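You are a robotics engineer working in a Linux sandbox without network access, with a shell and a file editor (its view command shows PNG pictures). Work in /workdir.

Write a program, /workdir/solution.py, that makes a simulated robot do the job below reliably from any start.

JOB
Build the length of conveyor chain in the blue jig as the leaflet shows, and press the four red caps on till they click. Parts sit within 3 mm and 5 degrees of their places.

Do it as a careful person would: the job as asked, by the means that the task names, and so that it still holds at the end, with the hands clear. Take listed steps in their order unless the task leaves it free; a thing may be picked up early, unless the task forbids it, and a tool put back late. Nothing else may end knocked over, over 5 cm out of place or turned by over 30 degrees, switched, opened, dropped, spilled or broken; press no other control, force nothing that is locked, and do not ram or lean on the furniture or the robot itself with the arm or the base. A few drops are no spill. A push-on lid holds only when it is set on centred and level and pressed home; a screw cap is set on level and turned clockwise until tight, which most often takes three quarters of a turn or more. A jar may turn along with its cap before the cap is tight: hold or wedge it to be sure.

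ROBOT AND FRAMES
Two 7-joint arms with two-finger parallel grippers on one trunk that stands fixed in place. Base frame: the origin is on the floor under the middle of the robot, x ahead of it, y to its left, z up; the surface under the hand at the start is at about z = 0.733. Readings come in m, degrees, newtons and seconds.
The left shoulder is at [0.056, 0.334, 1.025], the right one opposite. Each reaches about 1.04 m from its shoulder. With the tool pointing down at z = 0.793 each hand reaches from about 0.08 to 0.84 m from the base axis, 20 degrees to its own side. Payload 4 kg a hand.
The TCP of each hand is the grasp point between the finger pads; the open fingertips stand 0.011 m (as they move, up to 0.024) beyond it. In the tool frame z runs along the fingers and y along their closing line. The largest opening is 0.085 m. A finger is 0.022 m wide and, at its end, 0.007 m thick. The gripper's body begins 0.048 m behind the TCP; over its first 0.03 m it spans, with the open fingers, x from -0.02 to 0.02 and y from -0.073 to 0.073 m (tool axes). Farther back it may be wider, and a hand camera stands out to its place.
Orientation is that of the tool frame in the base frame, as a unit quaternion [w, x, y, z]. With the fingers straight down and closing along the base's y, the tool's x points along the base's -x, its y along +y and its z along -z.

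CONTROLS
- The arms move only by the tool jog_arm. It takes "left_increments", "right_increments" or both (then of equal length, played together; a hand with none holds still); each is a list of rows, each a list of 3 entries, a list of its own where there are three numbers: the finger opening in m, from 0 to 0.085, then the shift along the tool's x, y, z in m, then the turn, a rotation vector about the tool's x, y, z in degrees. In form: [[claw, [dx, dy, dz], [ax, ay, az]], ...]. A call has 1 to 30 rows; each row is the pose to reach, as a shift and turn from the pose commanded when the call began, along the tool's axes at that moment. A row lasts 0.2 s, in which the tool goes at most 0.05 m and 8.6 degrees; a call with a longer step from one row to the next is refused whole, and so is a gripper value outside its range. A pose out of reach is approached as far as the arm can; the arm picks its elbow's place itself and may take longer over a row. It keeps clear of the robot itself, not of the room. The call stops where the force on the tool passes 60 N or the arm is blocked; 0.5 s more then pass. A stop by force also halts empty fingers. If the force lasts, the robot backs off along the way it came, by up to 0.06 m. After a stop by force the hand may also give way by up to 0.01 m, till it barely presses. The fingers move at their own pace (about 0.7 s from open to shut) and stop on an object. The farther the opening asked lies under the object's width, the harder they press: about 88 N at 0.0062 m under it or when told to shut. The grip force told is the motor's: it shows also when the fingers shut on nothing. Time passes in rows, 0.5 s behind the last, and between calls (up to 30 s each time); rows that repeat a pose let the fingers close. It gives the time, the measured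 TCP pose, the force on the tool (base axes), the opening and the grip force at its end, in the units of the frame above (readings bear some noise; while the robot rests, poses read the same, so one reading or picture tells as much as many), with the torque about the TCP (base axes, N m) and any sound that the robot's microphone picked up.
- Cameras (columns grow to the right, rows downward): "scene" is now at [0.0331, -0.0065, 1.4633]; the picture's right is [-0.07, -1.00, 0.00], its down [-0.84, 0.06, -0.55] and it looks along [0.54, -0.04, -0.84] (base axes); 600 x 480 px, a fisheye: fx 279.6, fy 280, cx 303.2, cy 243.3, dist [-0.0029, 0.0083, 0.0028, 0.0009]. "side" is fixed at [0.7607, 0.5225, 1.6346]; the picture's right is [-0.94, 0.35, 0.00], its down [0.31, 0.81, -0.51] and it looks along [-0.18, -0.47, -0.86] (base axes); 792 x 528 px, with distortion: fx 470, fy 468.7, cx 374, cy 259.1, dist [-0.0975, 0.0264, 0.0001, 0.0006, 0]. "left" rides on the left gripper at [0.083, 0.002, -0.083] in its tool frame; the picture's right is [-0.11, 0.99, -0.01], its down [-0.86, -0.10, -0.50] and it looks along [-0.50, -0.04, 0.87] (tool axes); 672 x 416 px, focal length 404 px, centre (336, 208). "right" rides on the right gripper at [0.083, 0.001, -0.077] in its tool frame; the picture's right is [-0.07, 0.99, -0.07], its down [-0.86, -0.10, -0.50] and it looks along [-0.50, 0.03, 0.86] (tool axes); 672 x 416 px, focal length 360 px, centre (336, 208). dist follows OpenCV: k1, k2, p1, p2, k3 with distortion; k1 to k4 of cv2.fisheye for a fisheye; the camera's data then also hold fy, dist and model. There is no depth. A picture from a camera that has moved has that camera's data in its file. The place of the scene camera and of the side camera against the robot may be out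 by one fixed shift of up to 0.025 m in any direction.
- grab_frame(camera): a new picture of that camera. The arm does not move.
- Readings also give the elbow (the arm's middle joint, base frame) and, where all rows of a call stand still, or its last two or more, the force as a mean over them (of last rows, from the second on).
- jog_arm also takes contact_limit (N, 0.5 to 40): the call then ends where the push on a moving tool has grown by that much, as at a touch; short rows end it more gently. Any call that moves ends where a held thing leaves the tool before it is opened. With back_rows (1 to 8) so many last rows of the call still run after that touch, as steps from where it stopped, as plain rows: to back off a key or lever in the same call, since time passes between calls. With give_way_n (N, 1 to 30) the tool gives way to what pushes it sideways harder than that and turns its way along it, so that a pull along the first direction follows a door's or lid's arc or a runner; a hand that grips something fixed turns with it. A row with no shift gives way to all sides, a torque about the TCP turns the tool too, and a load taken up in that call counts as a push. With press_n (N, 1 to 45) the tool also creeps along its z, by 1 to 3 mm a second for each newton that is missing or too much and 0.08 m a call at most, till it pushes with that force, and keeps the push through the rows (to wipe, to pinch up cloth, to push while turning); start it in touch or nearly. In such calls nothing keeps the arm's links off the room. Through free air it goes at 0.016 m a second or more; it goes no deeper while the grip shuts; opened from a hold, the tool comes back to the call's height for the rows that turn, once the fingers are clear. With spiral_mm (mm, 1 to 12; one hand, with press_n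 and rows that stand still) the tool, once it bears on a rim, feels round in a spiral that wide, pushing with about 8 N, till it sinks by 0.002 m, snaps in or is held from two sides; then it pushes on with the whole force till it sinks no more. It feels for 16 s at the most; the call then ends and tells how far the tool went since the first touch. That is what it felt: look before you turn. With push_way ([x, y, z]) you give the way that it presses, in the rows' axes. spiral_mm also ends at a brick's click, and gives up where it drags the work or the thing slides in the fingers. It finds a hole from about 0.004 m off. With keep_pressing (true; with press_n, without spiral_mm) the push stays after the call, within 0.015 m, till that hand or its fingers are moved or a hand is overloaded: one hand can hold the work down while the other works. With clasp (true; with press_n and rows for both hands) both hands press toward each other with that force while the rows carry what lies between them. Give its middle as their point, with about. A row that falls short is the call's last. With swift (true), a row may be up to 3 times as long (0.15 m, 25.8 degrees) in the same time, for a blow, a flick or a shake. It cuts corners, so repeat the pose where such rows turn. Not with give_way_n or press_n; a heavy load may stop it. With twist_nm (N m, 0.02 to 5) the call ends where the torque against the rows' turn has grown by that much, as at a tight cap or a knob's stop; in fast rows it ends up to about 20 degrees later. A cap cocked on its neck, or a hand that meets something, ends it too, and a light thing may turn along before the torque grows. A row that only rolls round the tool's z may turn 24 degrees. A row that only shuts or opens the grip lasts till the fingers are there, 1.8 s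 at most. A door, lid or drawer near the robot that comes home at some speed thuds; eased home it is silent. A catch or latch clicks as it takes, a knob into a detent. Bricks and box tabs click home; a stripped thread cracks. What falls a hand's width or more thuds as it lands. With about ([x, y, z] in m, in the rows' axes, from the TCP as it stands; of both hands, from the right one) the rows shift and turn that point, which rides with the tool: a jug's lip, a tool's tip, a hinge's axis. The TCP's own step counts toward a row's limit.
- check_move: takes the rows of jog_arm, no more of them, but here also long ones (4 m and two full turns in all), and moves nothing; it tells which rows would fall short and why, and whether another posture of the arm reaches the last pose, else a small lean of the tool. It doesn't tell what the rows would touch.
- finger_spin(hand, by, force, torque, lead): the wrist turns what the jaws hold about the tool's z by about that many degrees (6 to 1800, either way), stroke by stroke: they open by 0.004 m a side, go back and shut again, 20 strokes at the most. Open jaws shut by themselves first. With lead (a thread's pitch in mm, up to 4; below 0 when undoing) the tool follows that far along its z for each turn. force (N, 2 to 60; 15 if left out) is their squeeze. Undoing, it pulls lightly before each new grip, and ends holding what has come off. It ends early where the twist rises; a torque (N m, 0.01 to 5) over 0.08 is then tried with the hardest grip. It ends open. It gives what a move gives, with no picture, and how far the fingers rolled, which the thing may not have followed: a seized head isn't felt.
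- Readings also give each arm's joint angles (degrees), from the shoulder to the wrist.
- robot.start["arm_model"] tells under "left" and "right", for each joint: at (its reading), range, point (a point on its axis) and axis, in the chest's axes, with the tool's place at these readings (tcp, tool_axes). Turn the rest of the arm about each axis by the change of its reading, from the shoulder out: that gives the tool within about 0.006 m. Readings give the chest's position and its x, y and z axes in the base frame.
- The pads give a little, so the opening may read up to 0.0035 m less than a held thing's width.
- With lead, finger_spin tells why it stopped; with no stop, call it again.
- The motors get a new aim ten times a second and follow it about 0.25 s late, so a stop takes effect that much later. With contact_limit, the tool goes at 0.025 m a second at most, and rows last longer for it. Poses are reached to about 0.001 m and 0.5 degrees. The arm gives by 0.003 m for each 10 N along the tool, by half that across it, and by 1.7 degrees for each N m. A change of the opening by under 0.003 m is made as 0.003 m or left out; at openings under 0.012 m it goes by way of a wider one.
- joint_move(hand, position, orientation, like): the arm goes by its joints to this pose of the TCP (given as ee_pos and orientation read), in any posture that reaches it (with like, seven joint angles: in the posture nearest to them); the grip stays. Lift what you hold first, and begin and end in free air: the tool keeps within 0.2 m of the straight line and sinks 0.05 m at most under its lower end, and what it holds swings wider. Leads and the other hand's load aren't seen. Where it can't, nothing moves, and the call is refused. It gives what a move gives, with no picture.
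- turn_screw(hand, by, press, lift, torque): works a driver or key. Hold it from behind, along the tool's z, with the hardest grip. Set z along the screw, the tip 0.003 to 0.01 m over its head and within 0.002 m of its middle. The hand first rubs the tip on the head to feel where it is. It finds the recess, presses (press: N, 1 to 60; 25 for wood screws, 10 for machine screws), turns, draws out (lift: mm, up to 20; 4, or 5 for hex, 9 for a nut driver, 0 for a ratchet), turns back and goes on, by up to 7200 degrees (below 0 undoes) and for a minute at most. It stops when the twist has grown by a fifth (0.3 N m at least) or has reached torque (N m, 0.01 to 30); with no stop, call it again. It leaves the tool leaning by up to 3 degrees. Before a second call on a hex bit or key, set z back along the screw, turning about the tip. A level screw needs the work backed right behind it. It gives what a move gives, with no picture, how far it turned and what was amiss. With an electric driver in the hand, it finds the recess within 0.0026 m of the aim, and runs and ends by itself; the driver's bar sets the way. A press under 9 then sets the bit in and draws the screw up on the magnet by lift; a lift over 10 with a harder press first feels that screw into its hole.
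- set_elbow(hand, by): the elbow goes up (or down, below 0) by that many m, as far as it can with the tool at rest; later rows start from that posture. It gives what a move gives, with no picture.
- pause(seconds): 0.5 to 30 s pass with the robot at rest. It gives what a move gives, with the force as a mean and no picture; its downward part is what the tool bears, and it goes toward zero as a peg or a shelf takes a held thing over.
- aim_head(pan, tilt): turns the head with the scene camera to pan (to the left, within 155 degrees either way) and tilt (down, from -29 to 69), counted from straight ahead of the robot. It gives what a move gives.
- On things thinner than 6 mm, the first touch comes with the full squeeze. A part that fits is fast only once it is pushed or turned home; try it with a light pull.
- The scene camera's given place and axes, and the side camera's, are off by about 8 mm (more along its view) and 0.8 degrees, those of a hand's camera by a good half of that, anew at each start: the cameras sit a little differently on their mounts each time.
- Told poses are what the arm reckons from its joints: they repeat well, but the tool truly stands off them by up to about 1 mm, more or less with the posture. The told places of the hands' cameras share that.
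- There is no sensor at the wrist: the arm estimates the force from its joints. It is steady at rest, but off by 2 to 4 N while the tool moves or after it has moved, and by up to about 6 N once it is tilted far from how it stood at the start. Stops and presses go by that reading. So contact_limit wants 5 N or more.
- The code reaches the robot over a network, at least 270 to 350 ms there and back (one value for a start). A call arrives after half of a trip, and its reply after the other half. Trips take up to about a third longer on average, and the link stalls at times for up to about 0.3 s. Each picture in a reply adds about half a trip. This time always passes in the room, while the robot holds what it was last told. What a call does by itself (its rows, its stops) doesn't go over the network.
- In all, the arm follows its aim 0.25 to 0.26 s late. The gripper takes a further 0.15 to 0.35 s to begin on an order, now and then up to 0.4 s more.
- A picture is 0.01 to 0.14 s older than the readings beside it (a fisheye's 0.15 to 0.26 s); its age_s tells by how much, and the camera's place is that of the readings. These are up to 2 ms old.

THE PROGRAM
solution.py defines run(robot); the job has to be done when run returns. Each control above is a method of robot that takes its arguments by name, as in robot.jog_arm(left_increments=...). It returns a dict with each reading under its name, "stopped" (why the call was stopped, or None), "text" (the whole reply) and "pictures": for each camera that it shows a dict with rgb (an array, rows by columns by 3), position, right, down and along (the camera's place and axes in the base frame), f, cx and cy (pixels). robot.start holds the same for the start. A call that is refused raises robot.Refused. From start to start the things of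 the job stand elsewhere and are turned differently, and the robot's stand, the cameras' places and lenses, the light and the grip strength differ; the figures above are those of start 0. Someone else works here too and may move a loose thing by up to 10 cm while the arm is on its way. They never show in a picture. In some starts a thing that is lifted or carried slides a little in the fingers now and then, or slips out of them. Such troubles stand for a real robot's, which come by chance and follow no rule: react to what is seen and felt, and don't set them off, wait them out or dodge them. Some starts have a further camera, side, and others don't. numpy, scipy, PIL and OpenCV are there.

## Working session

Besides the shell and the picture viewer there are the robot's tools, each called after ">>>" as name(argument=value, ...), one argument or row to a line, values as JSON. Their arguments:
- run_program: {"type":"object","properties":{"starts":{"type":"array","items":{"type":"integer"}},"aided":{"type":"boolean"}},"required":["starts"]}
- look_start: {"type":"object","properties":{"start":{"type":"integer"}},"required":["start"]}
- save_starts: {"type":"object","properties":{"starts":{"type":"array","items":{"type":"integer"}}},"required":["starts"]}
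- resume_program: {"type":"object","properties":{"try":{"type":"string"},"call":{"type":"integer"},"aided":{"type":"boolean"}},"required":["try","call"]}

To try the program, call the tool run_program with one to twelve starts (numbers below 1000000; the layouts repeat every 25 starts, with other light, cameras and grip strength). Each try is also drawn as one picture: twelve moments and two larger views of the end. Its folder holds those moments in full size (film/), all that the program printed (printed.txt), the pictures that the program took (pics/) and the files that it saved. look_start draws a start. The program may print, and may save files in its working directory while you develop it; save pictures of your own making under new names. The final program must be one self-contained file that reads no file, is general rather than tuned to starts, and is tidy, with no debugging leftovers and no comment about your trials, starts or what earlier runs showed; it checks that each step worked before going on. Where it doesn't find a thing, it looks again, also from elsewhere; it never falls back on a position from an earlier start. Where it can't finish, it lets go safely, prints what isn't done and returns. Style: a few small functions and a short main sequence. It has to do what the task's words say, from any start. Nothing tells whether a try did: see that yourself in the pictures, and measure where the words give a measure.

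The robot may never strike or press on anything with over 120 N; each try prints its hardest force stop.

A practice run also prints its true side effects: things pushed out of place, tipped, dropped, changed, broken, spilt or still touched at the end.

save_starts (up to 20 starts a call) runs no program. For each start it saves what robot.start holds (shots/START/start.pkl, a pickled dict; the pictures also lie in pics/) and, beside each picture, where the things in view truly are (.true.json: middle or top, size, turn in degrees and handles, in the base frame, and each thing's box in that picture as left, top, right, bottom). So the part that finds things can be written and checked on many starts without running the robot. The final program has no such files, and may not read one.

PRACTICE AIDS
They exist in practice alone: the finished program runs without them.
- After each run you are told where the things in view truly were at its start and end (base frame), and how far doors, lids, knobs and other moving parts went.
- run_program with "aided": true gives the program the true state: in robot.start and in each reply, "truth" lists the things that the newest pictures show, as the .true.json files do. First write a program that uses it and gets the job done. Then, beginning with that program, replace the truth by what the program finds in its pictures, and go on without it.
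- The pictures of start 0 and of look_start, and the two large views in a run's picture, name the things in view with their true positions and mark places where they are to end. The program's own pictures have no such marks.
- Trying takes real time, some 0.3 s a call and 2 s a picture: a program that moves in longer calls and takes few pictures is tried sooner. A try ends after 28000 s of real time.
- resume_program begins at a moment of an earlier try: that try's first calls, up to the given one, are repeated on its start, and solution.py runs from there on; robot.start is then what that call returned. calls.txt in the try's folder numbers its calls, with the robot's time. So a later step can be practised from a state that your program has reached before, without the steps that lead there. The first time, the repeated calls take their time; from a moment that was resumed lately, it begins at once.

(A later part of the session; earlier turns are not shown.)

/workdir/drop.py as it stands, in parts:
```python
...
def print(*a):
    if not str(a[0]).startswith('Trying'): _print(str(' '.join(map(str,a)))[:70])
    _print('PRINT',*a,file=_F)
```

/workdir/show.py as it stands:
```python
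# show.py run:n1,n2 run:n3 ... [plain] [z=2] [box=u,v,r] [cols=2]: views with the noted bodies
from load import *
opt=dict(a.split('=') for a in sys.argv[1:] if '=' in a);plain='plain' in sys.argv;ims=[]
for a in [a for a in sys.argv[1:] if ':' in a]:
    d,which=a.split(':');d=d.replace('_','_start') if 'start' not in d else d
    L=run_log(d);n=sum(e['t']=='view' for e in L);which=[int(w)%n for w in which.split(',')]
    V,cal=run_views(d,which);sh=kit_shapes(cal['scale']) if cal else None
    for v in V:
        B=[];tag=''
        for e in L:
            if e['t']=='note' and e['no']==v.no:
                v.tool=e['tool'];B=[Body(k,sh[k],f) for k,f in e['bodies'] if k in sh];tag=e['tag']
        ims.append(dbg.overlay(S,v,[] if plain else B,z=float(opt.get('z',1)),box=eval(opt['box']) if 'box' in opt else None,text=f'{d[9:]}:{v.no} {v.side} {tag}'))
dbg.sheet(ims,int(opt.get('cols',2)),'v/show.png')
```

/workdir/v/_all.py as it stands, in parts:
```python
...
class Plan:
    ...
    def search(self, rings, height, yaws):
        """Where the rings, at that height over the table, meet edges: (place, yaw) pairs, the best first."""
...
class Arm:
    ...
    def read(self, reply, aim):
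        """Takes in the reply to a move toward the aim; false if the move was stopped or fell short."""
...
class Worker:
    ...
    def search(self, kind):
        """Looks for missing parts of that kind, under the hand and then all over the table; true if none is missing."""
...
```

>>> run_program(
  starts=[204,208,210,211,212,213,214,215,216,217,221,232],
)

```text
start 204: the program ran to its end; ended at 1281 s after 525 calls; force stops 0; side effects: none; picture: runs/020_start204/film.png
truly, at the start (base frame, m): pin link middle [0.387, 0.204, 0.744], turned -102.0 degrees; pin link middle [0.542, 0.207, 0.744], turned -141.0 degrees; bush link middle [0.81, 0.374, 0.734], turned -157.0 degrees; bush link middle [0.543, 0.295, 0.734], turned -100.0 degrees; bush link middle [0.721, 0.345, 0.734], turned 102.0 degrees; chain roller middle [0.632, 0.166, 0.729], turned 166.0 degrees; chain roller middle [0.781, 0.269, 0.729], turned -126.0 degrees; chain roller middle [0.739, -0.084, 0.729], turned 78.0 degrees; chain roller middle [0.536, -0.182, 0.729], turned 12.0 degrees; chain roller middle [0.652, -0.086, 0.729], turned -96.0 degrees; chain roller middle [0.525, 0.028, 0.729], turned -145.0 degrees; inner plate middle [0.59, -0.321, 0.74], turned -75.0 degrees; inner plate middle [0.649, -0.307, 0.74], turned 101.0 degrees; inner plate middle [0.768, -0.278, 0.74], turned -75.0 degrees; outer plate middle [0.709, -0.292, 0.74], turned -79.0 degrees; outer plate middle [0.826, -0.259, 0.74], turned 107.0 degrees
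truly, at the end (base frame, m): pin link middle [0.582, -0.037, 0.759], turned -87.0 degrees; pin link middle [0.577, 0.062, 0.759], turned -87.0 degrees; bush link middle [0.584, -0.087, 0.755], turned 92.0 degrees; bush link middle [0.574, 0.11, 0.755], turned -87.0 degrees; bush link middle [0.579, 0.012, 0.755], turned 93.0 degrees; chain roller middle [0.578, 0.036, 0.755], turned 94.0 degrees; chain roller middle [0.575, 0.086, 0.755], turned -64.0 degrees; chain roller middle [0.581, -0.013, 0.755], turned -9.0 degrees; chain roller middle [0.585, -0.112, 0.755], turned 73.0 degrees; chain roller middle [0.573, 0.135, 0.755], turned -94.0 degrees; chain roller middle [0.583, -0.062, 0.755], turned 172.0 degrees; inner plate middle [0.579, 0.012, 0.765], turned -86.0 degrees; inner plate middle [0.574, 0.11, 0.765], turned -87.0 degrees; inner plate middle [0.583, -0.087, 0.765], turned -88.0 degrees; outer plate middle [0.577, 0.061, 0.77], turned 93.0 degrees; outer plate middle [0.582, -0.037, 0.77], turned 92.0 degrees
Trying again: the fingers missed the bush link.
Trying again: the bush link slipped out of the fingers.
Trying again: the inner plate slipped out of the fingers.
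Trying again: the outer plate slipped out of the fingers.
The chain is built and its caps clicked.
real 1338 cpu 97

start 208: the program ran to its end; ended at 1212 s after 477 calls; force stops 0; side effects: none; picture: runs/020_start208/film.png
truly, at the start (base frame, m): pin link middle [0.421, 0.008, 0.752], turned 66.0 degrees; pin link middle [0.419, 0.148, 0.752], turned 177.0 degrees; bush link middle [0.747, 0.108, 0.743], turned 117.0 degrees; bush link middle [0.775, 0.018, 0.743], turned 142.0 degrees; bush link middle [0.913, 0.101, 0.743], turned 132.0 degrees; chain roller middle [0.772, -0.113, 0.738], turned -48.0 degrees; chain roller middle [0.768, -0.242, 0.738], turned -1.0 degrees; chain roller middle [0.465, -0.04, 0.738], turned -138.0 degrees; chain roller middle [0.404, -0.188, 0.738], turned 76.0 degrees; chain roller middle [0.702, -0.059, 0.738], turned -2.0 degrees; chain roller middle [0.487, -0.223, 0.738], turned -180.0 degrees; inner plate middle [0.513, -0.436, 0.749], turned 65.0 degrees; inner plate middle [0.565, -0.452, 0.749], turned -114.0 degrees; inner plate middle [0.729, -0.496, 0.749], turned 60.0 degrees; outer plate middle [0.667, -0.48, 0.749], turned -106.0 degrees; outer plate middle [0.62, -0.463, 0.749], turned 71.0 degrees
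truly, at the end (base frame, m): pin link middle [0.626, -0.103, 0.767], turned 85.0 degrees; pin link middle [0.618, -0.197, 0.767], turned 85.0 degrees; bush link middle [0.622, -0.15, 0.762], turned 85.0 degrees; bush link middle [0.63, -0.056, 0.762], turned 86.0 degrees; bush link middle [0.614, -0.245, 0.762], turned 84.0 degrees; chain roller middle [0.624, -0.127, 0.762], turned -113.0 degrees; chain roller middle [0.62, -0.174, 0.762], turned 69.0 degrees; chain roller middle [0.628, -0.08, 0.762], turned 128.0 degrees; chain roller middle [0.612, -0.268, 0.762], turned 146.0 degrees; chain roller middle [0.632, -0.033, 0.762], turned -36.0 degrees; chain roller middle [0.616, -0.221, 0.762], turned 115.0 degrees; inner plate middle [0.63, -0.056, 0.772], turned 86.0 degrees; inner plate middle [0.622, -0.15, 0.772], turned -94.0 degrees; inner plate middle [0.614, -0.245, 0.772], turned 85.0 degrees; outer plate middle [0.618, -0.197, 0.777], turned -95.0 degrees; outer plate middle [0.626, -0.103, 0.777], turned 85.0 degrees
The chain is built and its caps clicked.
real 1244 cpu 73

start 210: the program ran to its end; ended at 1213 s after 486 calls; force stops 0; side effects: none; picture: runs/020_start210/film.png
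truly, at the start (base frame, m): pin link middle [0.669, 0.016, 0.752], turned -22.0 degrees; pin link middle [0.44, -0.152, 0.752], turned 48.0 degrees; bush link middle [0.449, 0.03, 0.742], turned -134.0 degrees; bush link middle [0.771, 0.241, 0.742], turned 79.0 degrees; bush link middle [0.663, -0.078, 0.742], turned -149.0 degrees; chain roller middle [0.526, 0.169, 0.737], turned -66.0 degrees; chain roller middle [0.698, -0.267, 0.737], turned -16.0 degrees; chain roller middle [0.797, 0.0, 0.737], turned 135.0 degrees; chain roller middle [0.467, -0.256, 0.737], turned -68.0 degrees; chain roller middle [0.336, -0.351, 0.737], turned 104.0 degrees; chain roller middle [0.815, -0.399, 0.737], turned -39.0 degrees; inner plate middle [0.69, -0.408, 0.747], turned 81.0 degrees; inner plate middle [0.739, -0.433, 0.747], turned -126.0 degrees; inner plate middle [0.634, -0.391, 0.747], turned 70.0 degrees; outer plate middle [0.524, -0.349, 0.747], turned 75.0 degrees; outer plate middle [0.577, -0.367, 0.747], turned -110.0 degrees
truly, at the end (base frame, m): pin link middle [0.567, -0.147, 0.768], turned -96.0 degrees; pin link middle [0.578, -0.044, 0.768], turned 84.0 degrees; bush link middle [0.573, -0.095, 0.763], turned -96.0 degrees; bush link middle [0.561, -0.199, 0.763], turned 83.0 degrees; bush link middle [0.584, 0.007, 0.763], turned -96.0 degrees; chain roller middle [0.587, 0.033, 0.764], turned -102.0 degrees; chain roller middle [0.57, -0.121, 0.764], turned 38.0 degrees; chain roller middle [0.581, -0.019, 0.764], turned 40.0 degrees; chain roller middle [0.565, -0.173, 0.764], turned -134.0 degrees; chain roller middle [0.558, -0.224, 0.764], turned 129.0 degrees; chain roller middle [0.575, -0.069, 0.764], turned 30.0 degrees; inner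 plate middle [0.573, -0.095, 0.774], turned 84.0 degrees; inner plate middle [0.561, -0.198, 0.774], turned -97.0 degrees; inner plate middle [0.584, 0.008, 0.774], turned 84.0 degrees; outer plate middle [0.567, -0.147, 0.779], turned 84.0 degrees; outer plate middle [0.579, -0.044, 0.779], turned -96.0 degrees
Trying again: the fingers missed the roller.
The chain is built and its caps clicked.
real 1319 cpu 77

start 211: the program ran to its end; ended at 1270 s after 496 calls; force stops 0; side effects: none; picture: runs/020_start211/film.png
truly, at the start (base frame, m): pin link middle [0.362, 0.068, 0.753], turned -150.0 degrees; pin link middle [0.649, 0.285, 0.753], turned -42.0 degrees; bush link middle [0.72, -0.039, 0.744], turned 37.0 degrees; bush link middle [0.495, 0.21, 0.744], turned 82.0 degrees; bush link middle [0.515, 0.32, 0.744], turned -113.0 degrees; chain roller middle [0.474, 0.083, 0.739], turned 170.0 degrees; chain roller middle [0.701, 0.188, 0.739], turned 103.0 degrees; chain roller middle [0.709, 0.325, 0.739], turned 113.0 degrees; chain roller middle [0.763, -0.143, 0.739], turned 35.0 degrees; chain roller middle [0.833, 0.328, 0.739], turned -70.0 degrees; chain roller middle [0.622, -0.072, 0.739], turned -156.0 degrees; inner plate middle [0.478, -0.303, 0.749], turned -109.0 degrees; inner plate middle [0.593, -0.32, 0.749], turned 74.0 degrees; inner plate middle [0.716, -0.344, 0.749], turned 86.0 degrees; outer plate middle [0.657, -0.328, 0.749], turned 67.0 degrees; outer plate middle [0.534, -0.306, 0.749], turned 77.0 degrees
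truly, at the end (base frame, m): pin link middle [0.57, -0.055, 0.769], turned -92.0 degrees; pin link middle [0.573, 0.047, 0.769], turned -92.0 degrees; bush link middle [0.567, -0.105, 0.764], turned 87.0 degrees; bush link middle [0.571, -0.004, 0.764], turned 88.0 degrees; bush link middle [0.575, 0.097, 0.764], turned -91.0 degrees; chain roller middle [0.569, -0.08, 0.765], turned 102.0 degrees; chain roller middle [0.572, 0.022, 0.765], turned 26.0 degrees; chain roller middle [0.571, -0.029, 0.765], turned 170.0 degrees; chain roller middle [0.566, -0.13, 0.765], turned -27.0 degrees; chain roller middle [0.575, 0.071, 0.765], turned -18.0 degrees; chain roller middle [0.575, 0.122, 0.765], turned -159.0 degrees; inner plate middle [0.572, -0.004, 0.775], turned -93.0 degrees; inner plate middle [0.568, -0.105, 0.775], turned 87.0 degrees; inner plate middle [0.575, 0.097, 0.775], turned -92.0 degrees; outer plate middle [0.574, 0.047, 0.78], turned 88.0 degrees; outer plate middle [0.57, -0.054, 0.78], turned 87.0 degrees
The chain is built and its caps clicked.
real 1495 cpu 84

start 212: the program ran to its end; ended at 1604 s after 583 calls; force stops 0; side effects: none; picture: runs/020_start212/film.png
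truly, at the start (base frame, m): pin link middle [0.59, 0.241, 0.757], turned 22.0 degrees; pin link middle [0.827, 0.194, 0.757], turned -102.0 degrees; bush link middle [0.602, 0.141, 0.747], turned -1.0 degrees; bush link middle [0.933, 0.192, 0.747], turned -11.0 degrees; bush link middle [0.732, 0.083, 0.747], turned -12.0 degrees; chain roller middle [0.738, 0.251, 0.742], turned -162.0 degrees; chain roller middle [0.761, 0.002, 0.742], turned -54.0 degrees; chain roller middle [0.528, -0.056, 0.742], turned -168.0 degrees; chain roller middle [0.809, 0.125, 0.742], turned -111.0 degrees; chain roller middle [0.522, -0.147, 0.742], turned -150.0 degrees; chain roller middle [0.717, -0.141, 0.742], turned -84.0 degrees; inner plate middle [0.564, -0.395, 0.752], turned 91.0 degrees; inner plate middle [0.614, -0.381, 0.752], turned 101.0 degrees; inner plate middle [0.669, -0.368, 0.752], turned 105.0 degrees; outer plate middle [0.725, -0.355, 0.752], turned -79.0 degrees; outer plate middle [0.778, -0.34, 0.752], turned 117.0 degrees
truly, at the end (base frame, m): pin link middle [0.603, -0.11, 0.772], turned 81.0 degrees; pin link middle [0.619, -0.012, 0.772], turned -99.0 degrees; bush link middle [0.611, -0.062, 0.768], turned -99.0 degrees; bush link middle [0.595, -0.16, 0.768], turned -100.0 degrees; bush link middle [0.626, 0.037, 0.768], turned -99.0 degrees; chain roller middle [0.623, 0.012, 0.768], turned -111.0 degrees; chain roller middle [0.63, 0.061, 0.768], turned -107.0 degrees; chain roller middle [0.615, -0.037, 0.768], turned -131.0 degrees; chain roller middle [0.607, -0.087, 0.768], turned 150.0 degrees; chain roller middle [0.591, -0.185, 0.768], turned -175.0 degrees; chain roller middle [0.599, -0.136, 0.768], turned -154.0 degrees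; inner plate middle [0.611, -0.062, 0.778], turned 81.0 degrees; inner plate middle [0.595, -0.159, 0.778], turned 80.0 degrees; inner plate middle [0.626, 0.037, 0.778], turned -98.0 degrees; outer plate middle [0.603, -0.111, 0.783], turned -99.0 degrees; outer plate middle [0.619, -0.012, 0.783], turned -99.0 degrees
Trying again: the pin link slipped out of the fingers.
Trying again: the cap slipped out of the fingers.
Trying again: the cap slipped out of the fingers.
The chain is built and its caps clicked.
real 1893 cpu 345

start 213: the program ran to its end; ended at 1209 s after 482 calls; force stops 1, the hardest at 60 N; side effects: none; picture: runs/020_start213/film.png
truly, at the start (base frame, m): pin link middle [0.459, 0.312, 0.761], turned -83.0 degrees; pin link middle [0.628, 0.138, 0.761], turned 148.0 degrees; bush link middle [0.692, 0.255, 0.75], turned -172.0 degrees; bush link middle [0.412, 0.022, 0.75], turned -87.0 degrees; bush link middle [0.722, 0.104, 0.75], turned 1.0 degrees; chain roller middle [0.419, 0.109, 0.745], turned -14.0 degrees; chain roller middle [0.472, 0.184, 0.745], turned 105.0 degrees; chain roller middle [0.679, -0.502, 0.745], turned 34.0 degrees; chain roller middle [0.424, -0.329, 0.745], turned -49.0 degrees; chain roller middle [0.35, -0.177, 0.745], turned -12.0 degrees; chain roller middle [0.659, 0.066, 0.745], turned -173.0 degrees; inner plate middle [0.495, -0.344, 0.755], turned -108.0 degrees; inner plate middle [0.665, -0.374, 0.755], turned 71.0 degrees; inner plate middle [0.605, -0.372, 0.755], turned -96.0 degrees; outer plate middle [0.547, -0.359, 0.755], turned 72.0 degrees; outer plate middle [0.72, -0.388, 0.755], turned 79.0 degrees
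truly, at the end (base frame, m): pin link middle [0.567, -0.107, 0.777], turned -96.0 degrees; pin link middle [0.579, -0.002, 0.777], turned 84.0 degrees; bush link middle [0.584, 0.049, 0.772], turned -96.0 degrees; bush link middle [0.573, -0.055, 0.772], turned -96.0 degrees; bush link middle [0.562, -0.16, 0.772], turned 84.0 degrees; chain roller middle [0.582, 0.023, 0.772], turned 39.0 degrees; chain roller middle [0.576, -0.029, 0.772], turned 40.0 degrees; chain roller middle [0.571, -0.082, 0.772], turned 25.0 degrees; chain roller middle [0.565, -0.134, 0.772], turned -115.0 degrees; chain roller middle [0.559, -0.186, 0.772], turned 27.0 degrees; chain roller middle [0.587, 0.075, 0.772], turned -165.0 degrees; inner plate middle [0.562, -0.16, 0.783], turned -96.0 degrees; inner plate middle [0.585, 0.05, 0.783], turned 84.0 degrees; inner plate middle [0.573, -0.055, 0.783], turned -96.0 degrees; outer plate middle [0.578, -0.003, 0.788], turned 84.0 degrees; outer plate middle [0.567, -0.108, 0.788], turned 84.0 degrees
Trying again: the roller slipped out of the fingers.
The chain is built and its caps clicked.
real 1258 cpu 79

start 214: the program ran to its end; ended at 1200 s after 473 calls; force stops 0; side effects: none; picture: runs/020_start214/film.png
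truly, at the start (base frame, m): pin link middle [0.652, 0.26, 0.749], turned -111.0 degrees; pin link middle [0.387, 0.079, 0.749], turned -165.0 degrees; bush link middle [0.451, 0.217, 0.739], turned -151.0 degrees; bush link middle [0.469, 0.345, 0.739], turned -72.0 degrees; bush link middle [0.666, 0.382, 0.739], turned -74.0 degrees; chain roller middle [0.49, -0.085, 0.735], turned 153.0 degrees; chain roller middle [0.666, 0.104, 0.735], turned 166.0 degrees; chain roller middle [0.397, -0.121, 0.735], turned 64.0 degrees; chain roller middle [0.381, -0.047, 0.735], turned 119.0 degrees; chain roller middle [0.753, 0.099, 0.735], turned -148.0 degrees; chain roller middle [0.644, 0.16, 0.735], turned 162.0 degrees; inner plate middle [0.457, -0.268, 0.745], turned 114.0 degrees; inner plate middle [0.523, -0.265, 0.745], turned -95.0 degrees; inner plate middle [0.71, -0.266, 0.745], turned -109.0 degrees; outer plate middle [0.586, -0.269, 0.745], turned 83.0 degrees; outer plate middle [0.645, -0.262, 0.745], turned 89.0 degrees
truly, at the end (base frame, m): pin link middle [0.568, 0.004, 0.764], turned -86.0 degrees; pin link middle [0.562, 0.101, 0.764], turned -86.0 degrees; bush link middle [0.571, -0.045, 0.759], turned -87.0 degrees; bush link middle [0.558, 0.149, 0.759], turned -86.0 degrees; bush link middle [0.565, 0.052, 0.759], turned -87.0 degrees; chain roller middle [0.564, 0.076, 0.76], turned 81.0 degrees; chain roller middle [0.557, 0.173, 0.76], turned 171.0 degrees; chain roller middle [0.572, -0.07, 0.76], turned 36.0 degrees; chain roller middle [0.569, -0.021, 0.76], turned 61.0 degrees; chain roller middle [0.56, 0.125, 0.76], turned -100.0 degrees; chain roller middle [0.567, 0.028, 0.76], turned -134.0 degrees; inner plate middle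 [0.57, -0.045, 0.77], turned 93.0 degrees; inner plate middle [0.565, 0.052, 0.77], turned -87.0 degrees; inner plate middle [0.558, 0.149, 0.77], turned -85.0 degrees; outer plate middle [0.568, 0.004, 0.774], turned 94.0 degrees; outer plate middle [0.562, 0.101, 0.774], turned -86.0 degrees
The chain is built and its caps clicked.
real 1175 cpu 91

start 215: the program ran to its end; ended at 1185 s after 481 calls; force stops 0; side effects: none; picture: runs/020_start215/film.png
truly, at the start (base frame, m): pin link middle [0.722, 0.204, 0.759], turned 68.0 degrees; pin link middle [0.524, 0.226, 0.759], turned -55.0 degrees; bush link middle [0.863, 0.214, 0.748], turned 78.0 degrees; bush link middle [0.737, 0.021, 0.748], turned 141.0 degrees; bush link middle [0.368, 0.036, 0.748], turned 29.0 degrees; chain roller middle [0.421, -0.194, 0.743], turned 86.0 degrees; chain roller middle [0.652, -0.085, 0.743], turned -70.0 degrees; chain roller middle [0.472, 0.163, 0.743], turned -121.0 degrees; chain roller middle [0.465, -0.133, 0.743], turned -175.0 degrees; chain roller middle [0.713, -0.164, 0.743], turned 65.0 degrees; chain roller middle [0.468, 0.056, 0.743], turned -155.0 degrees; inner plate middle [0.489, -0.329, 0.752], turned 79.0 degrees; inner plate middle [0.549, -0.337, 0.752], turned 86.0 degrees; inner plate middle [0.661, -0.35, 0.752], turned 76.0 degrees; outer plate middle [0.606, -0.346, 0.752], turned -107.0 degrees; outer plate middle [0.718, -0.356, 0.752], turned 72.0 degrees
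truly, at the end (base frame, m): pin link middle [0.553, -0.002, 0.775], turned 88.0 degrees; pin link middle [0.549, -0.107, 0.775], turned -92.0 degrees; bush link middle [0.551, -0.055, 0.77], turned 88.0 degrees; bush link middle [0.547, -0.16, 0.77], turned 87.0 degrees; bush link middle [0.555, 0.051, 0.77], turned 88.0 degrees; chain roller middle [0.546, -0.187, 0.77], turned 158.0 degrees; chain roller middle [0.553, -0.028, 0.77], turned -132.0 degrees; chain roller middle [0.554, 0.024, 0.77], turned -153.0 degrees; chain roller middle [0.549, -0.134, 0.77], turned 123.0 degrees; chain roller middle [0.556, 0.077, 0.77], turned 63.0 degrees; chain roller middle [0.551, -0.081, 0.77], turned 173.0 degrees; inner plate middle [0.552, -0.055, 0.781], turned 88.0 degrees; inner plate middle [0.555, 0.051, 0.781], turned 88.0 degrees; inner plate middle [0.548, -0.161, 0.781], turned 87.0 degrees; outer plate middle [0.55, -0.108, 0.786], turned -92.0 degrees; outer plate middle [0.553, -0.002, 0.786], turned 88.0 degrees
Trying again: the fingers missed the pin link.
The chain is built and its caps clicked.
real 1206 cpu 82

start 216: the program ran to its end; ended at 1451 s after 589 calls; force stops 0; side effects: none; picture: runs/020_start216/film.png
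truly, at the start (base frame, m): pin link middle [0.552, 0.196, 0.759], turned 87.0 degrees; pin link middle [0.731, -0.082, 0.759], turned -112.0 degrees; bush link middle [0.786, 0.124, 0.749], turned -178.0 degrees; bush link middle [0.532, -0.002, 0.749], turned 141.0 degrees; bush link middle [0.887, 0.2, 0.749], turned 133.0 degrees; chain roller middle [0.707, 0.16, 0.744], turned 55.0 degrees; chain roller middle [0.622, 0.229, 0.744], turned -111.0 degrees; chain roller middle [0.528, -0.123, 0.744], turned -48.0 degrees; chain roller middle [0.622, 0.093, 0.744], turned 166.0 degrees; chain roller middle [0.483, -0.48, 0.744], turned -149.0 degrees; chain roller middle [0.506, -0.263, 0.744], turned 34.0 degrees; inner plate middle [0.698, -0.385, 0.755], turned -72.0 degrees; inner plate middle [0.591, -0.38, 0.755], turned -86.0 degrees; inner plate middle [0.645, -0.376, 0.755], turned 83.0 degrees; outer plate middle [0.529, -0.377, 0.755], turned -105.0 degrees; outer plate middle [0.755, -0.387, 0.755], turned -102.0 degrees
truly, at the end (base frame, m): pin link middle [0.636, -0.065, 0.775], turned 81.0 degrees; pin link middle [0.619, -0.164, 0.775], turned -100.0 degrees; bush link middle [0.61, -0.213, 0.77], turned 80.0 degrees; bush link middle [0.628, -0.114, 0.77], turned 80.0 degrees; bush link middle [0.644, -0.016, 0.77], turned 80.0 degrees; chain roller middle [0.605, -0.238, 0.77], turned 169.0 degrees; chain roller middle [0.614, -0.189, 0.77], turned -122.0 degrees; chain roller middle [0.64, -0.04, 0.77], turned 3.0 degrees; chain roller middle [0.649, 0.009, 0.77], turned 171.0 degrees; chain roller middle [0.624, -0.139, 0.77], turned -98.0 degrees; chain roller middle [0.632, -0.089, 0.77], turned -22.0 degrees; inner plate middle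 [0.644, -0.015, 0.78], turned 80.0 degrees; inner plate middle [0.61, -0.213, 0.78], turned -101.0 degrees; inner plate middle [0.628, -0.114, 0.78], turned 80.0 degrees; outer plate middle [0.636, -0.065, 0.785], turned -99.0 degrees; outer plate middle [0.619, -0.164, 0.785], turned -100.0 degrees
Trying again: the pin link slipped out of the fingers.
Trying again: the bush link slipped out of the fingers.
Trying again: the roller slipped out of the fingers.
Trying again: the roller slipped out of the fingers.
Trying again: the roller slipped out of the fingers.
The chain is built and its caps clicked.
real 2148 cpu 90

start 217: the program ran to its end; ended at 1153 s after 471 calls; force stops 0; side effects: none; picture: runs/020_start217/film.png
truly, at the start (base frame, m): pin link middle [0.834, 0.223, 0.757], turned 39.0 degrees; pin link middle [0.705, 0.311, 0.757], turned -145.0 degrees; bush link middle [0.516, 0.234, 0.748], turned -31.0 degrees; bush link middle [0.704, -0.116, 0.748], turned 92.0 degrees; bush link middle [0.679, 0.045, 0.748], turned 88.0 degrees; chain roller middle [0.421, 0.019, 0.743], turned -86.0 degrees; chain roller middle [0.42, -0.147, 0.743], turned -14.0 degrees; chain roller middle [0.314, -0.082, 0.743], turned 177.0 degrees; chain roller middle [0.626, -0.05, 0.743], turned -170.0 degrees; chain roller middle [0.646, -0.239, 0.743], turned 62.0 degrees; chain roller middle [0.402, -0.027, 0.743], turned 62.0 degrees; inner plate middle [0.576, -0.36, 0.753], turned 130.0 degrees; inner plate middle [0.63, -0.325, 0.753], turned 125.0 degrees; inner plate middle [0.524, -0.394, 0.753], turned 120.0 degrees; outer plate middle [0.414, -0.467, 0.753], turned -62.0 degrees; outer plate middle [0.469, -0.43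, 0.753], turned -53.0 degrees
truly, at the end (base frame, m): pin link middle [0.537, -0.116, 0.773], turned 90.0 degrees; pin link middle [0.537, -0.019, 0.773], turned -90.0 degrees; bush link middle [0.537, -0.165, 0.768], turned -90.0 degrees; bush link middle [0.536, 0.029, 0.768], turned 91.0 degrees; bush link middle [0.537, -0.068, 0.768], turned 89.0 degrees; chain roller middle [0.537, -0.092, 0.768], turned -131.0 degrees; chain roller middle [0.537, -0.043, 0.768], turned -74.0 degrees; chain roller middle [0.537, -0.189, 0.768], turned -109.0 degrees; chain roller middle [0.536, 0.054, 0.768], turned -170.0 degrees; chain roller middle [0.537, 0.005, 0.768], turned 138.0 degrees; chain roller middle [0.537, -0.14, 0.768], turned 2.0 degrees; inner plate middle [0.537, -0.068, 0.778], turned 90.0 degrees; inner plate middle [0.537, 0.03, 0.778], turned 90.0 degrees; inner plate middle [0.537, -0.164, 0.778], turned 90.0 degrees; outer plate middle [0.537, -0.116, 0.783], turned -90.0 degrees; outer plate middle [0.537, -0.019, 0.783], turned -90.0 degrees
The chain is built and its caps clicked.
real 1313 cpu 79

start 221: the program ran to its end; ended at 1179 s after 470 calls; force stops 0; side effects: none; picture: runs/020_start221/film.png
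truly, at the start (base frame, m): pin link middle [0.408, 0.081, 0.751], turned -89.0 degrees; pin link middle [0.73, 0.366, 0.751], turned -55.0 degrees; bush link middle [0.401, 0.232, 0.741], turned 84.0 degrees; bush link middle [0.754, 0.073, 0.741], turned 105.0 degrees; bush link middle [0.758, 0.274, 0.741], turned 53.0 degrees; chain roller middle [0.491, 0.059, 0.736], turned -164.0 degrees; chain roller middle [0.551, -0.018, 0.736], turned 89.0 degrees; chain roller middle [0.694, 0.115, 0.736], turned 90.0 degrees; chain roller middle [0.714, -0.046, 0.736], turned -144.0 degrees; chain roller middle [0.426, -0.121, 0.736], turned 93.0 degrees; chain roller middle [0.749, -0.132, 0.736], turned 42.0 degrees; inner plate middle [0.732, -0.224, 0.744], turned -80.0 degrees; inner plate middle [0.623, -0.228, 0.744], turned 98.0 degrees; inner plate middle [0.845, -0.228, 0.744], turned -92.0 degrees; outer plate middle [0.79, -0.231, 0.744], turned -90.0 degrees; outer plate middle [0.679, -0.222, 0.744], turned 94.0 degrees
truly, at the end (base frame, m): pin link middle [0.641, 0.01, 0.768], turned -80.0 degrees; pin link middle [0.622, 0.115, 0.768], turned -80.0 degrees; bush link middle [0.65, -0.043, 0.763], turned 100.0 degrees; bush link middle [0.631, 0.062, 0.763], turned 100.0 degrees; bush link middle [0.612, 0.166, 0.763], turned 101.0 degrees; chain roller middle [0.636, 0.036, 0.763], turned 175.0 degrees; chain roller middle [0.627, 0.088, 0.763], turned 39.0 degrees; chain roller middle [0.608, 0.192, 0.763], turned 101.0 degrees; chain roller middle [0.617, 0.14, 0.763], turned -72.0 degrees; chain roller middle [0.646, -0.017, 0.763], turned 73.0 degrees; chain roller middle [0.655, -0.069, 0.763], turned -23.0 degrees; inner plate middle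 [0.632, 0.062, 0.774], turned 100.0 degrees; inner plate middle [0.613, 0.167, 0.774], turned 100.0 degrees; inner plate middle [0.651, -0.042, 0.774], turned -80.0 degrees; outer plate middle [0.641, 0.01, 0.779], turned -80.0 degrees; outer plate middle [0.622, 0.114, 0.779], turned -80.0 degrees
The chain is built and its caps clicked.
real 1319 cpu 79

start 232: the program ran to its end; ended at 1274 s after 509 calls; force stops 0; side effects: none; picture: runs/020_start232/film.png
truly, at the start (base frame, m): pin link middle [0.507, 0.254, 0.761], turned 179.0 degrees; pin link middle [0.581, 0.365, 0.761], turned 173.0 degrees; bush link middle [0.674, 0.248, 0.751], turned -149.0 degrees; bush link middle [0.686, 0.403, 0.751], turned -113.0 degrees; bush link middle [0.576, 0.268, 0.751], turned -73.0 degrees; chain roller middle [0.704, 0.197, 0.746], turned -35.0 degrees; chain roller middle [0.835, 0.273, 0.746], turned 62.0 degrees; chain roller middle [0.574, -0.032, 0.746], turned -116.0 degrees; chain roller middle [0.736, 0.109, 0.746], turned -43.0 degrees; chain roller middle [0.57, -0.13, 0.746], turned 13.0 degrees; chain roller middle [0.831, -0.065, 0.746], turned 93.0 degrees; inner plate middle [0.614, -0.253, 0.756], turned 94.0 degrees; inner plate middle [0.669, -0.256, 0.756], turned 91.0 degrees; inner plate middle [0.724, -0.25, 0.756], turned -108.0 degrees; outer plate middle [0.78, -0.257, 0.756], turned 102.0 degrees; outer plate middle [0.838, -0.253, 0.756], turned 93.0 degrees
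truly, at the end (base frame, m): pin link middle [0.676, -0.016, 0.777], turned 103.0 degrees; pin link middle [0.654, 0.085, 0.777], turned 103.0 degrees; bush link middle [0.687, -0.067, 0.772], turned -78.0 degrees; bush link middle [0.665, 0.035, 0.772], turned -77.0 degrees; bush link middle [0.642, 0.135, 0.772], turned -77.0 degrees; chain roller middle [0.637, 0.161, 0.773], turned -22.0 degrees; chain roller middle [0.683, -0.041, 0.773], turned 30.0 degrees; chain roller middle [0.648, 0.11, 0.773], turned -133.0 degrees; chain roller middle [0.66, 0.06, 0.773], turned -61.0 degrees; chain roller middle [0.671, 0.009, 0.773], turned -4.0 degrees; chain roller middle [0.693, -0.092, 0.773], turned 16.0 degrees; inner plate middle [0.642, 0.135, 0.783], turned 103.0 degrees; inner plate middle [0.687, -0.066, 0.783], turned -78.0 degrees; inner plate middle [0.665, 0.035, 0.783], turned -77.0 degrees; outer plate middle [0.654, 0.085, 0.788], turned -77.0 degrees; outer plate middle [0.677, -0.016, 0.788], turned 103.0 degrees
Trying again: the inner plate slipped out of the fingers.
The chain is built and its caps clicked.
real 1672 cpu 78
```

```bash
cd /workdir && grep -c 'heard:.*snap' runs/020_*/notes.txt | cut -d: -f2 | tr '\n' ' '; echo; python3 story.py 020; grep -h 'passed its limit' runs/020_*/notes.txt | cut -c1-130; grep -h -c 'REFUSED\|out of reach\|blocked' runs/020_*/notes.txt | tr '\n' ' '; python3 show.py $(for s in 204 208 210 211 212 213 214 215 216 217 221 232; do echo 020_$s:-1; done) plain z=0.6 cols=3
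```

```text
4 4 4 4 4 4 4 4 4 4 4 4 
204 bush link c23(0;0) !missed s1 c25(0;0) K
204 bush link c28(0;2) !slipped s1 c30(0;2) K
204 inner plate c57(0;1) !slipped s1 c59(0;1) K
204 outer plate c65(0;3) !slipped s1T c67(0;1) K
210 roller c38(0;1) !missed s1 c40(0;1) K
212 pin link c17(0;0) !slipped s1 c19(0;0) K
212 cap c70(0;1) !slipped s1 c72(0;1) K
212 cap c75(180;16) s1T c77(90;7) s1 c79(0;1) !slipped s1T c81(90;8) s1 c83(0;1) K
213 roller c38(0;1) !slipped s1 c40(0;1) K
215 pin link c17(0;0) !missed s1 c19(0;0) K
216 pin link c14(0;0) !slipped s1 c16(0;0) K
216 bush link c28(0;2) !slipped s1 c30(0;2) K
216 roller c33(0;1) !slipped s1 c35(0;1) !slipped s1 c37(0;1) K
216 roller c49(43;1) !slipped s1 c51(0;1) K
216 roller c54(0;1) c55(0;1) K
232 inner plate c47(0;1) !slipped s1T c49(0;1) K
  427 jog r 1090.7 [0.5762, -0.0285, 0.8169] H8 L20 R-0 g23.6 F [-2.1, -1.0, 2.5] press_n=42 heard: snap stops so far: 1, the hard
0 0 0 0 0 0 0 0 0 0 0 1 
```

View /workdir/v/show.png

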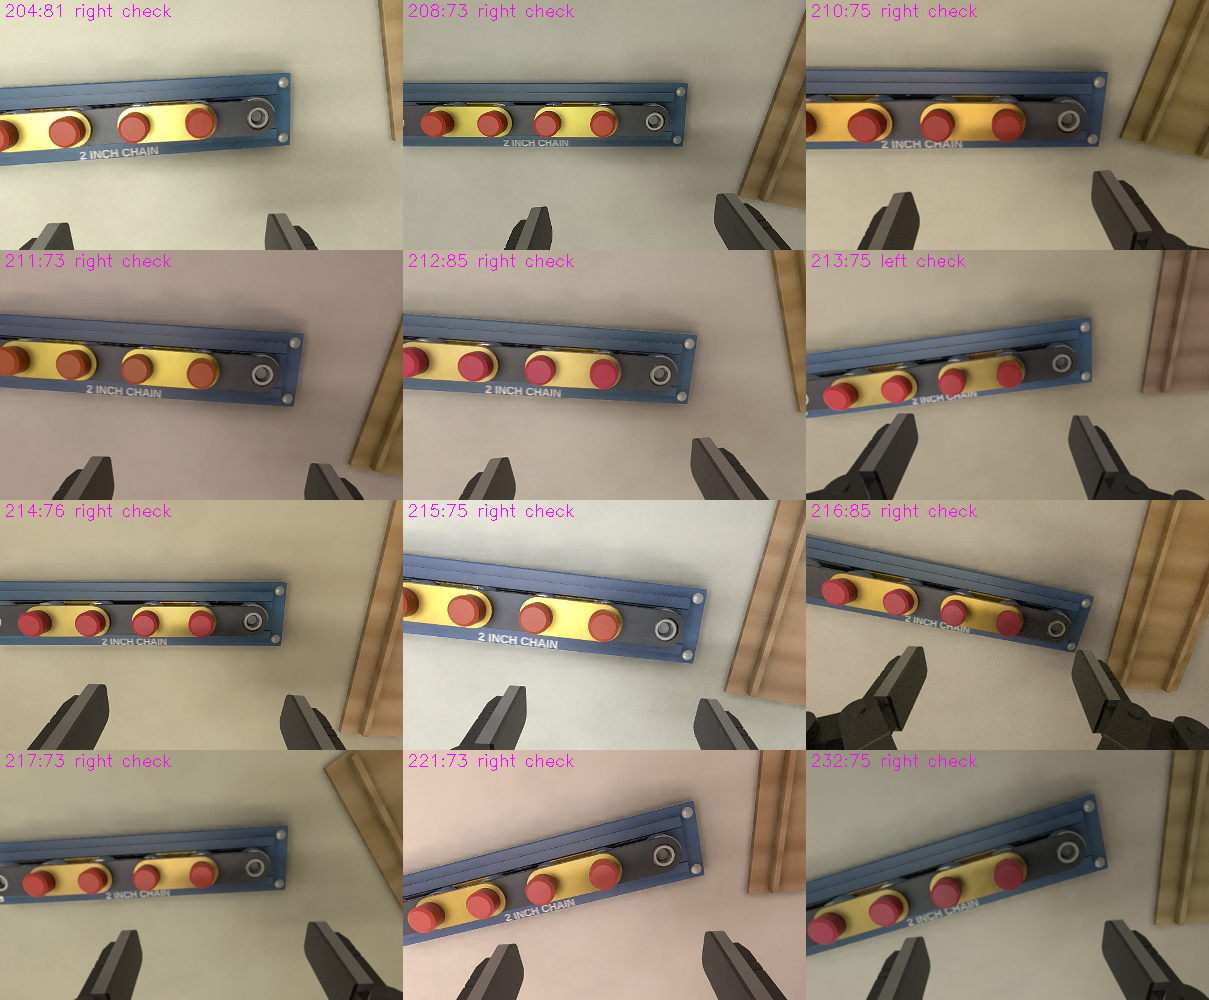

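```bash
cd /workdir && grep -A14 '^close v49' runs/020_start216/notes.txt | cut -c1-150; grep -B3 -A3 'REFUSED\|out of reach\|blocked' runs/020_start232/notes.txt | cut -c1-260; python3 show.py 020_216:49,50 z=0.8
```

```text
close v49 sup 0.78 180 cost=1.26 tilt=[43]
  298 jog l 731.4 [0.6489, 0.207, 0.8657] H-33 L-13 R-5 g40.5 F [-1.0, -0.8, 1.0]
  299 jog l 735.7 [0.6485, 0.2062, 0.7851] H-33 L-13 R-5 g40.5 F [-0.8, 1.8, 0.5] contact_limit=10
  300 jog l 739.1 [0.6492, 0.2072, 0.7706] H-33 L-13 R-5 g40.5 F [0.0, 1.4, 1.1] contact_limit=6
  301 jog l 741.3 [0.6493, 0.207, 0.771] H-33 L-13 R-5 g31.2 F [0.0, 1.2, 1.2]
  302 jog l 742.8 [0.6487, 0.207, 0.7847] H-33 L-13 R-5 g31.2 F [-0.5, 0.1, -2.3]
  303 jog l 744.4 [0.649, 0.2071, 0.8285] H-33 L-13 R-5 g24.4 F [-0.7, 0.4, 0.9] stopped in row 4 (left hand): the held thing left the tool; the comma
PRINT Trying again: the roller slipped out of the fingers.
  304 jog l 745.8 [0.6491, 0.2072, 0.8563] H-33 L-13 R-5 g24.4 F [0.8, 0.5, -0.2]
  305 jog l 747.9 [0.6491, 0.2072, 0.856] H-33 L-13 R-5 g85.1 F [0.8, 0.4, -0.2]
  306 joi l 751.3 [0.6419, 0.2094, 0.8682] H-9 L3 R-14 g85.1 F [-0.8, 0.9, 0.1]
  307 joi l 754.2 [0.6342, 0.2039, 0.8811] H0 L25 R-0 g85.1 F [-0.2, -0.4, -1.2]
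search v50 sup 0.87 148 lost=None lacks=False
  310 joi l 762.3 [0.6188, 0.2332, 0.8602] H-45 L20 R0 g85.1 F [-0.7, 0.7, 1.4]
close v51 sup 0.7 180 cost=1.07 tilt=[0]
  411 jog r 1053.8 [0.6449, 0.1115, 0.8713] H0 L25 R-0 g0.0 F [0.6, -0.1, -1.2]
  412 jog r 1055.7 [0.6445, 0.1112, 0.851] H-0 L25 R-0 g0.0 F [1.1, 0.3, -1.6] contact_limit=10
  413 jog r 1060.5 [0.6449, 0.1115, 0.8327] H-0 L25 R-0 g0.0 F [-0.4, -0.7, 0.6] contact_limit=6 stopped in row 20 (right hand): the force on the tool changed by as much as was asked; the commanded pose now lies on the row's line, as far along as the tool got
  414 jog r 1064.4 [0.6497, 0.1151, 0.8319] H0 L26 R-1 g0.0 F [-1.1, -0.6, 2.8] press_n=45 heard: snap stops so far: 1 stopped in row 13 (right hand): the arm was blocked; the commanded pose is now the measured one
  415 joi r 1065.5 [0.6499, 0.1152, 0.8318] H-0 L27 R-1 g0.0 F [-0.4, -0.2, 0.7] stops so far: 1
  416 jog r 1067.1 [0.6496, 0.1149, 0.8576] H-0 L27 R-1 g0.0 F [0.1, 0.5, -0.4] stops so far: 1
===== kind=cap number=1
```

View /workdir/v/show.png

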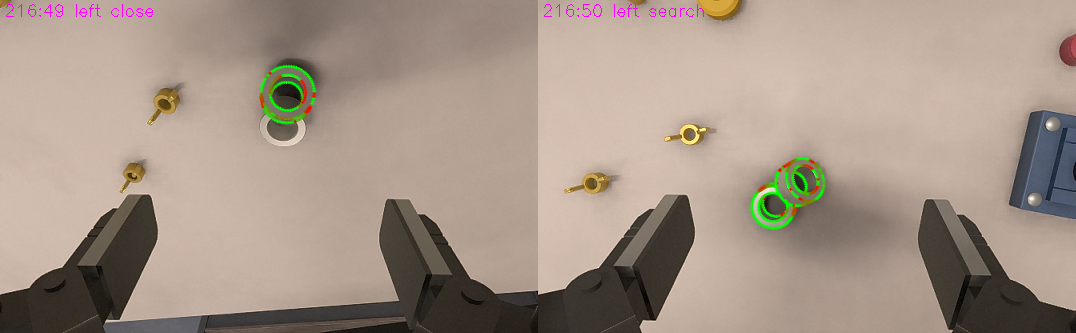

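```bash
cd /workdir && python3 - <<'E'
import glob,re,numpy as np
n=0
for f in sorted(glob.glob('runs/01[2-9]_*/notes.txt')+glob.glob('runs/02*/notes.txt')):
    L=open(f).read().split('\n');P=lambda l:np.array(eval(re.search(r'\[.*?\]',l).group(0)))*1e3
    for i,l in enumerate(L):
        n+='press_n=42' in l
        if 'press_n=45' in l or ('press_n=42' in l and ('snap' not in l or 'stopped' in l)):
            print(f[5:17],re.search(r'press_n=\d+',l).group(0),re.search(r'L\S+',l).group(0),(P(l)-P(L[i-1] if 'jog' in L[i-1] else L[i-2])).round(1),re.search(r'F \[.*?\]',l).group(0),'snap' in l,l.split('hand):')[-1][:45] if 'stopped' in l else '')
print(n)
E
```

```text
013_start11/ press_n=42 L10 [ 1.7  0.2 -9.1] F [-11.7, -9.5, 41.8] False 
013_start11/ press_n=45 L1 [ 4.2  3.  -1.6] F [-6.7, -6.3, 44.0] True 
013_start11/ press_n=42 L10 [ 1.1 -0.3 -9.4] F [-10.1, -7.0, 42.7] False 
013_start11/ press_n=45 L0 [ 2.2  1.1 -1.4] F [-9.3, -5.6, 45.4] True 
013_start12/ press_n=42 L11 [ 3.2  0.9 -8.3] F [-13.8, -7.4, 42.7] False 
013_start5/n press_n=42 L21 [ 2.2  0.6 -7.9] F [-9.2, -6.3, 41.6] False 
013_start5/n press_n=45 L0 [ 0.1  0.1 -1.4] F [-14.9, -6.0, 46.3] True 
013_start5/n press_n=42 L0 [ 2.5 -0.6 -8.2] F [-11.4, -4.4, 42.6] False 
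013_start5/n press_n=45 L0 [ 0.  -0.3 -1.8] F [-15.0, -4.7, 44.5] True 
013_start7/n press_n=42 L21 [  6.    0.9 -13.1] F [-1.6, -1.9, 2.1] False  the arm was blocked (hand on something outsi
013_start7/n press_n=45 L26 [ 2.9  1.8 -6.3] F [-11.5, -12.9, 43.9] True 
014_start18/ press_n=42 L21 [ 2.2 -1.2 -1.7] F [-14.9, 13.8, 42.4] False 
014_start20/ press_n=42 L20 [ 1.3  0.7 -8.4] F [-10.8, -7.8, 42.2] False 
014_start20/ press_n=45 L26 [ 0.5  0.5 -1.7] F [-15.0, -9.1, 44.4] True 
014_start20/ press_n=42 L11 [ 4.8  0.  -4.3] F [-10.5, 8.0, 41.4] False 
014_start20/ press_n=45 L25 [-0.9 -2.7 -1.9] F [-20.7, 6.0, 45.2] False 
014_start20/ press_n=45 L25 [ 1.5 -0.9 -1.5] F [-17.2, 6.6, 44.2] False 
016_start35/ press_n=42 L11 [ 0.9 -0.1 -2.2] F [-12.3, -7.5, 40.8] False 
016_start42/ press_n=42 L10 [ 0.4  0.3 -0.3] F [-15.0, -6.4, 41.2] False 
016_start42/ press_n=42 L10 [-0.5  1.3 -1.6] F [-17.8, -7.4, 42.8] False 
016_start47/ press_n=42 L10 [ 0.8  0.8 -0.2] F [-16.1, -9.8, 42.0] False 
017_start109 press_n=42 L10 [ 2.1  0.8 -7.8] F [-11.4, -5.6, 41.3] False 
017_start109 press_n=45 L0 [ 0.1  0.2 -1.7] F [-14.9, -7.4, 45.0] True 
017_start111 press_n=42 L21 [ 1.2  1.4 -0.2] F [-13.8, -11.8, 42.5] False 
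017_start111 press_n=42 L11 [ 1.1  0.1 -0.2] F [-14.9, -8.0, 41.9] False 
018_start104 press_n=42 L21 [ 4.3 -0.2 -2. ] F [-6.9, -8.7, 41.7] False 
018_start104 press_n=42 L10 [  2.2   0.9 -32.4] F [-10.4, -9.2, 41.3] False 
018_start106 press_n=42 L32 [ 2.1  0.7 -4.7] F [-8.3, -7.0, 42.2] False 
018_start106 press_n=45 L26 [ 0.1  0.8 -1.7] F [-15.2, -10.2, 44.9] True 
018_start106 press_n=42 L20 [ 1.6 -0.7 -8.9] F [-14.8, -9.1, 41.8] False 
018_start106 press_n=45 L0 [-0.1  0.  -1.7] F [-14.9, -8.8, 45.2] True 
018_start106 press_n=42 L10 [  2.   0. -10.] F [-1.8, -0.7, 4.9] True  the force on the tool passed its limit at 60
018_start106 press_n=42 L31 [ 1.3  0.4 -7.8] F [-12.8, -5.6, 43.0] False 
018_start106 press_n=45 L0 [ 0.1  0.4 -1.8] F [-15.5, -6.3, 44.4] True 
018_start116 press_n=42 L20 [ 1.5  0.8 -8.1] F [-13.4, -5.8, 41.3] False 
018_start116 press_n=45 L0 [ 0.2  0.2 -1.7] F [-18.1, -9.7, 44.7] True 
018_start116 press_n=42 L10 [ 1.3  0.1 -8.3] F [-12.7, -5.3, 41.8] False 
018_start116 press_n=45 L0 [ 0.1  0.1 -1.6] F [-17.8, -7.9, 44.6] True 
018_start116 press_n=42 L41 [ 0.9 -0.4 -7.7] F [-13.6, -1.7, 42.1] False 
018_start116 press_n=45 L0 [ 0.   0.3 -1.8] F [-16.1, -6.2, 43.7] True 
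018_start121 press_n=42 L21 [ 0.3  0.5 -0.2] F [-16.6, -13.8, 41.9] False 
019_start201 press_n=42 L31 [ 1.6  0.3 -6.3] F [-12.6, -9.4, 41.5] False 
020_start208 press_n=42 L10 [ 0.2  0.3 -0.2] F [-13.5, -8.8, 43.3] False 
020_start210 press_n=42 L10 [ 0.4  0.1 -0.1] F [-13.9, -8.8, 43.4] False 
020_start210 press_n=42 L31 [ 0.3  0.1 -0.3] F [-12.0, -4.6, 40.4] False 
020_start211 press_n=42 L10 [ 1.3  0.5 -7.7] F [-10.2, -11.0, 41.8] False 
020_start211 press_n=45 L1 [ 3.3  2.8 -1.9] F [-7.7, -10.1, 45.1] True 
020_start211 press_n=42 L20 [ 0.5 -0.1 -8.1] F [-11.2, -13.1, 42.2] False 
020_start211 press_n=45 L1 [ 3.4  2.  -1.8] F [-8.6, -8.8, 44.2] True 
020_start211 press_n=42 L0 [ 1.9  0.1 -7.9] F [-10.4, -9.5, 41.7] False 
020_start211 press_n=45 L0 [ 1.8  1.3 -1.8] F [-8.9, -7.2, 45.6] True 
020_start211 press_n=42 L0 [ 1.4  0.  -7.6] F [-10.5, -8.1, 42.6] False 
020_start211 press_n=45 L0 [ 1.8  0.9 -1.9] F [-9.8, -6.0, 45.6] True 
020_start212 press_n=42 L10 [ 0.3  0.3 -0.1] F [-15.8, -10.1, 41.7] False 
020_start213 press_n=42 L20 [  1.7  -0.2 -11.1] F [-2.1, -1.0, 2.5] True  the force on the tool passed its limit at 60
020_start216 press_n=42 L11 [ 2.9  0.4 -7.3] F [-12.3, -6.1, 42.2] False 
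020_start216 press_n=45 L1 [ 2.8  1.4 -1.7] F [-10.8, -6.3, 44.2] True 
020_start216 press_n=42 L9 [ 0.9 -0.3 -9.4] F [-8.0, -8.1, 41.5] False 
020_start216 press_n=45 L1 [ 2.4  1.1 -1.5] F [-13.2, -6.2, 44.9] True 
020_start216 press_n=42 L10 [ 2.2  0.3 -7.8] F [-11.6, -6.1, 42.3] False 
020_start216 press_n=45 L0 [ 2.   0.6 -1.7] F [-14.2, -4.5, 46.0] True 
020_start216 press_n=42 L21 [ 1.7  0.3 -7.1] F [-11.4, -4.7, 42.3] False 
020_start216 press_n=45 L0 [ 0.6  0.3 -1.8] F [-14.2, -3.3, 44.6] True 
020_start232 press_n=42 L18 [ 2.3  0.  -6.8] F [-12.7, -14.4, 42.3] False 
020_start232 press_n=45 L26 [ 4.8  3.6 -0.8] F [-1.1, -0.6, 2.8] True  the arm was blocked; the commanded pose is n
020_start232 press_n=42 L20 [ 2.9  0.2 -7.9] F [-14.5, -13.1, 41.6] False 
020_start232 press_n=45 L27 [ 4.2  2.9 -1.9] F [-12.4, -8.5, 44.5] True 
020_start232 press_n=42 L20 [ 2.1  0.3 -7.7] F [-14.7, -9.4, 42.4] False 
020_start232 press_n=45 L26 [ 4.   2.6 -2. ] F [-11.1, -6.9, 45.6] True 
020_start232 press_n=42 L21 [ 2.  -0.1 -6.6] F [-15.5, -11.7, 42.7] False 
020_start232 press_n=45 L26 [ 4.2  2.6 -2.1] F [-12.7, -7.1, 45.1] True 
252
```

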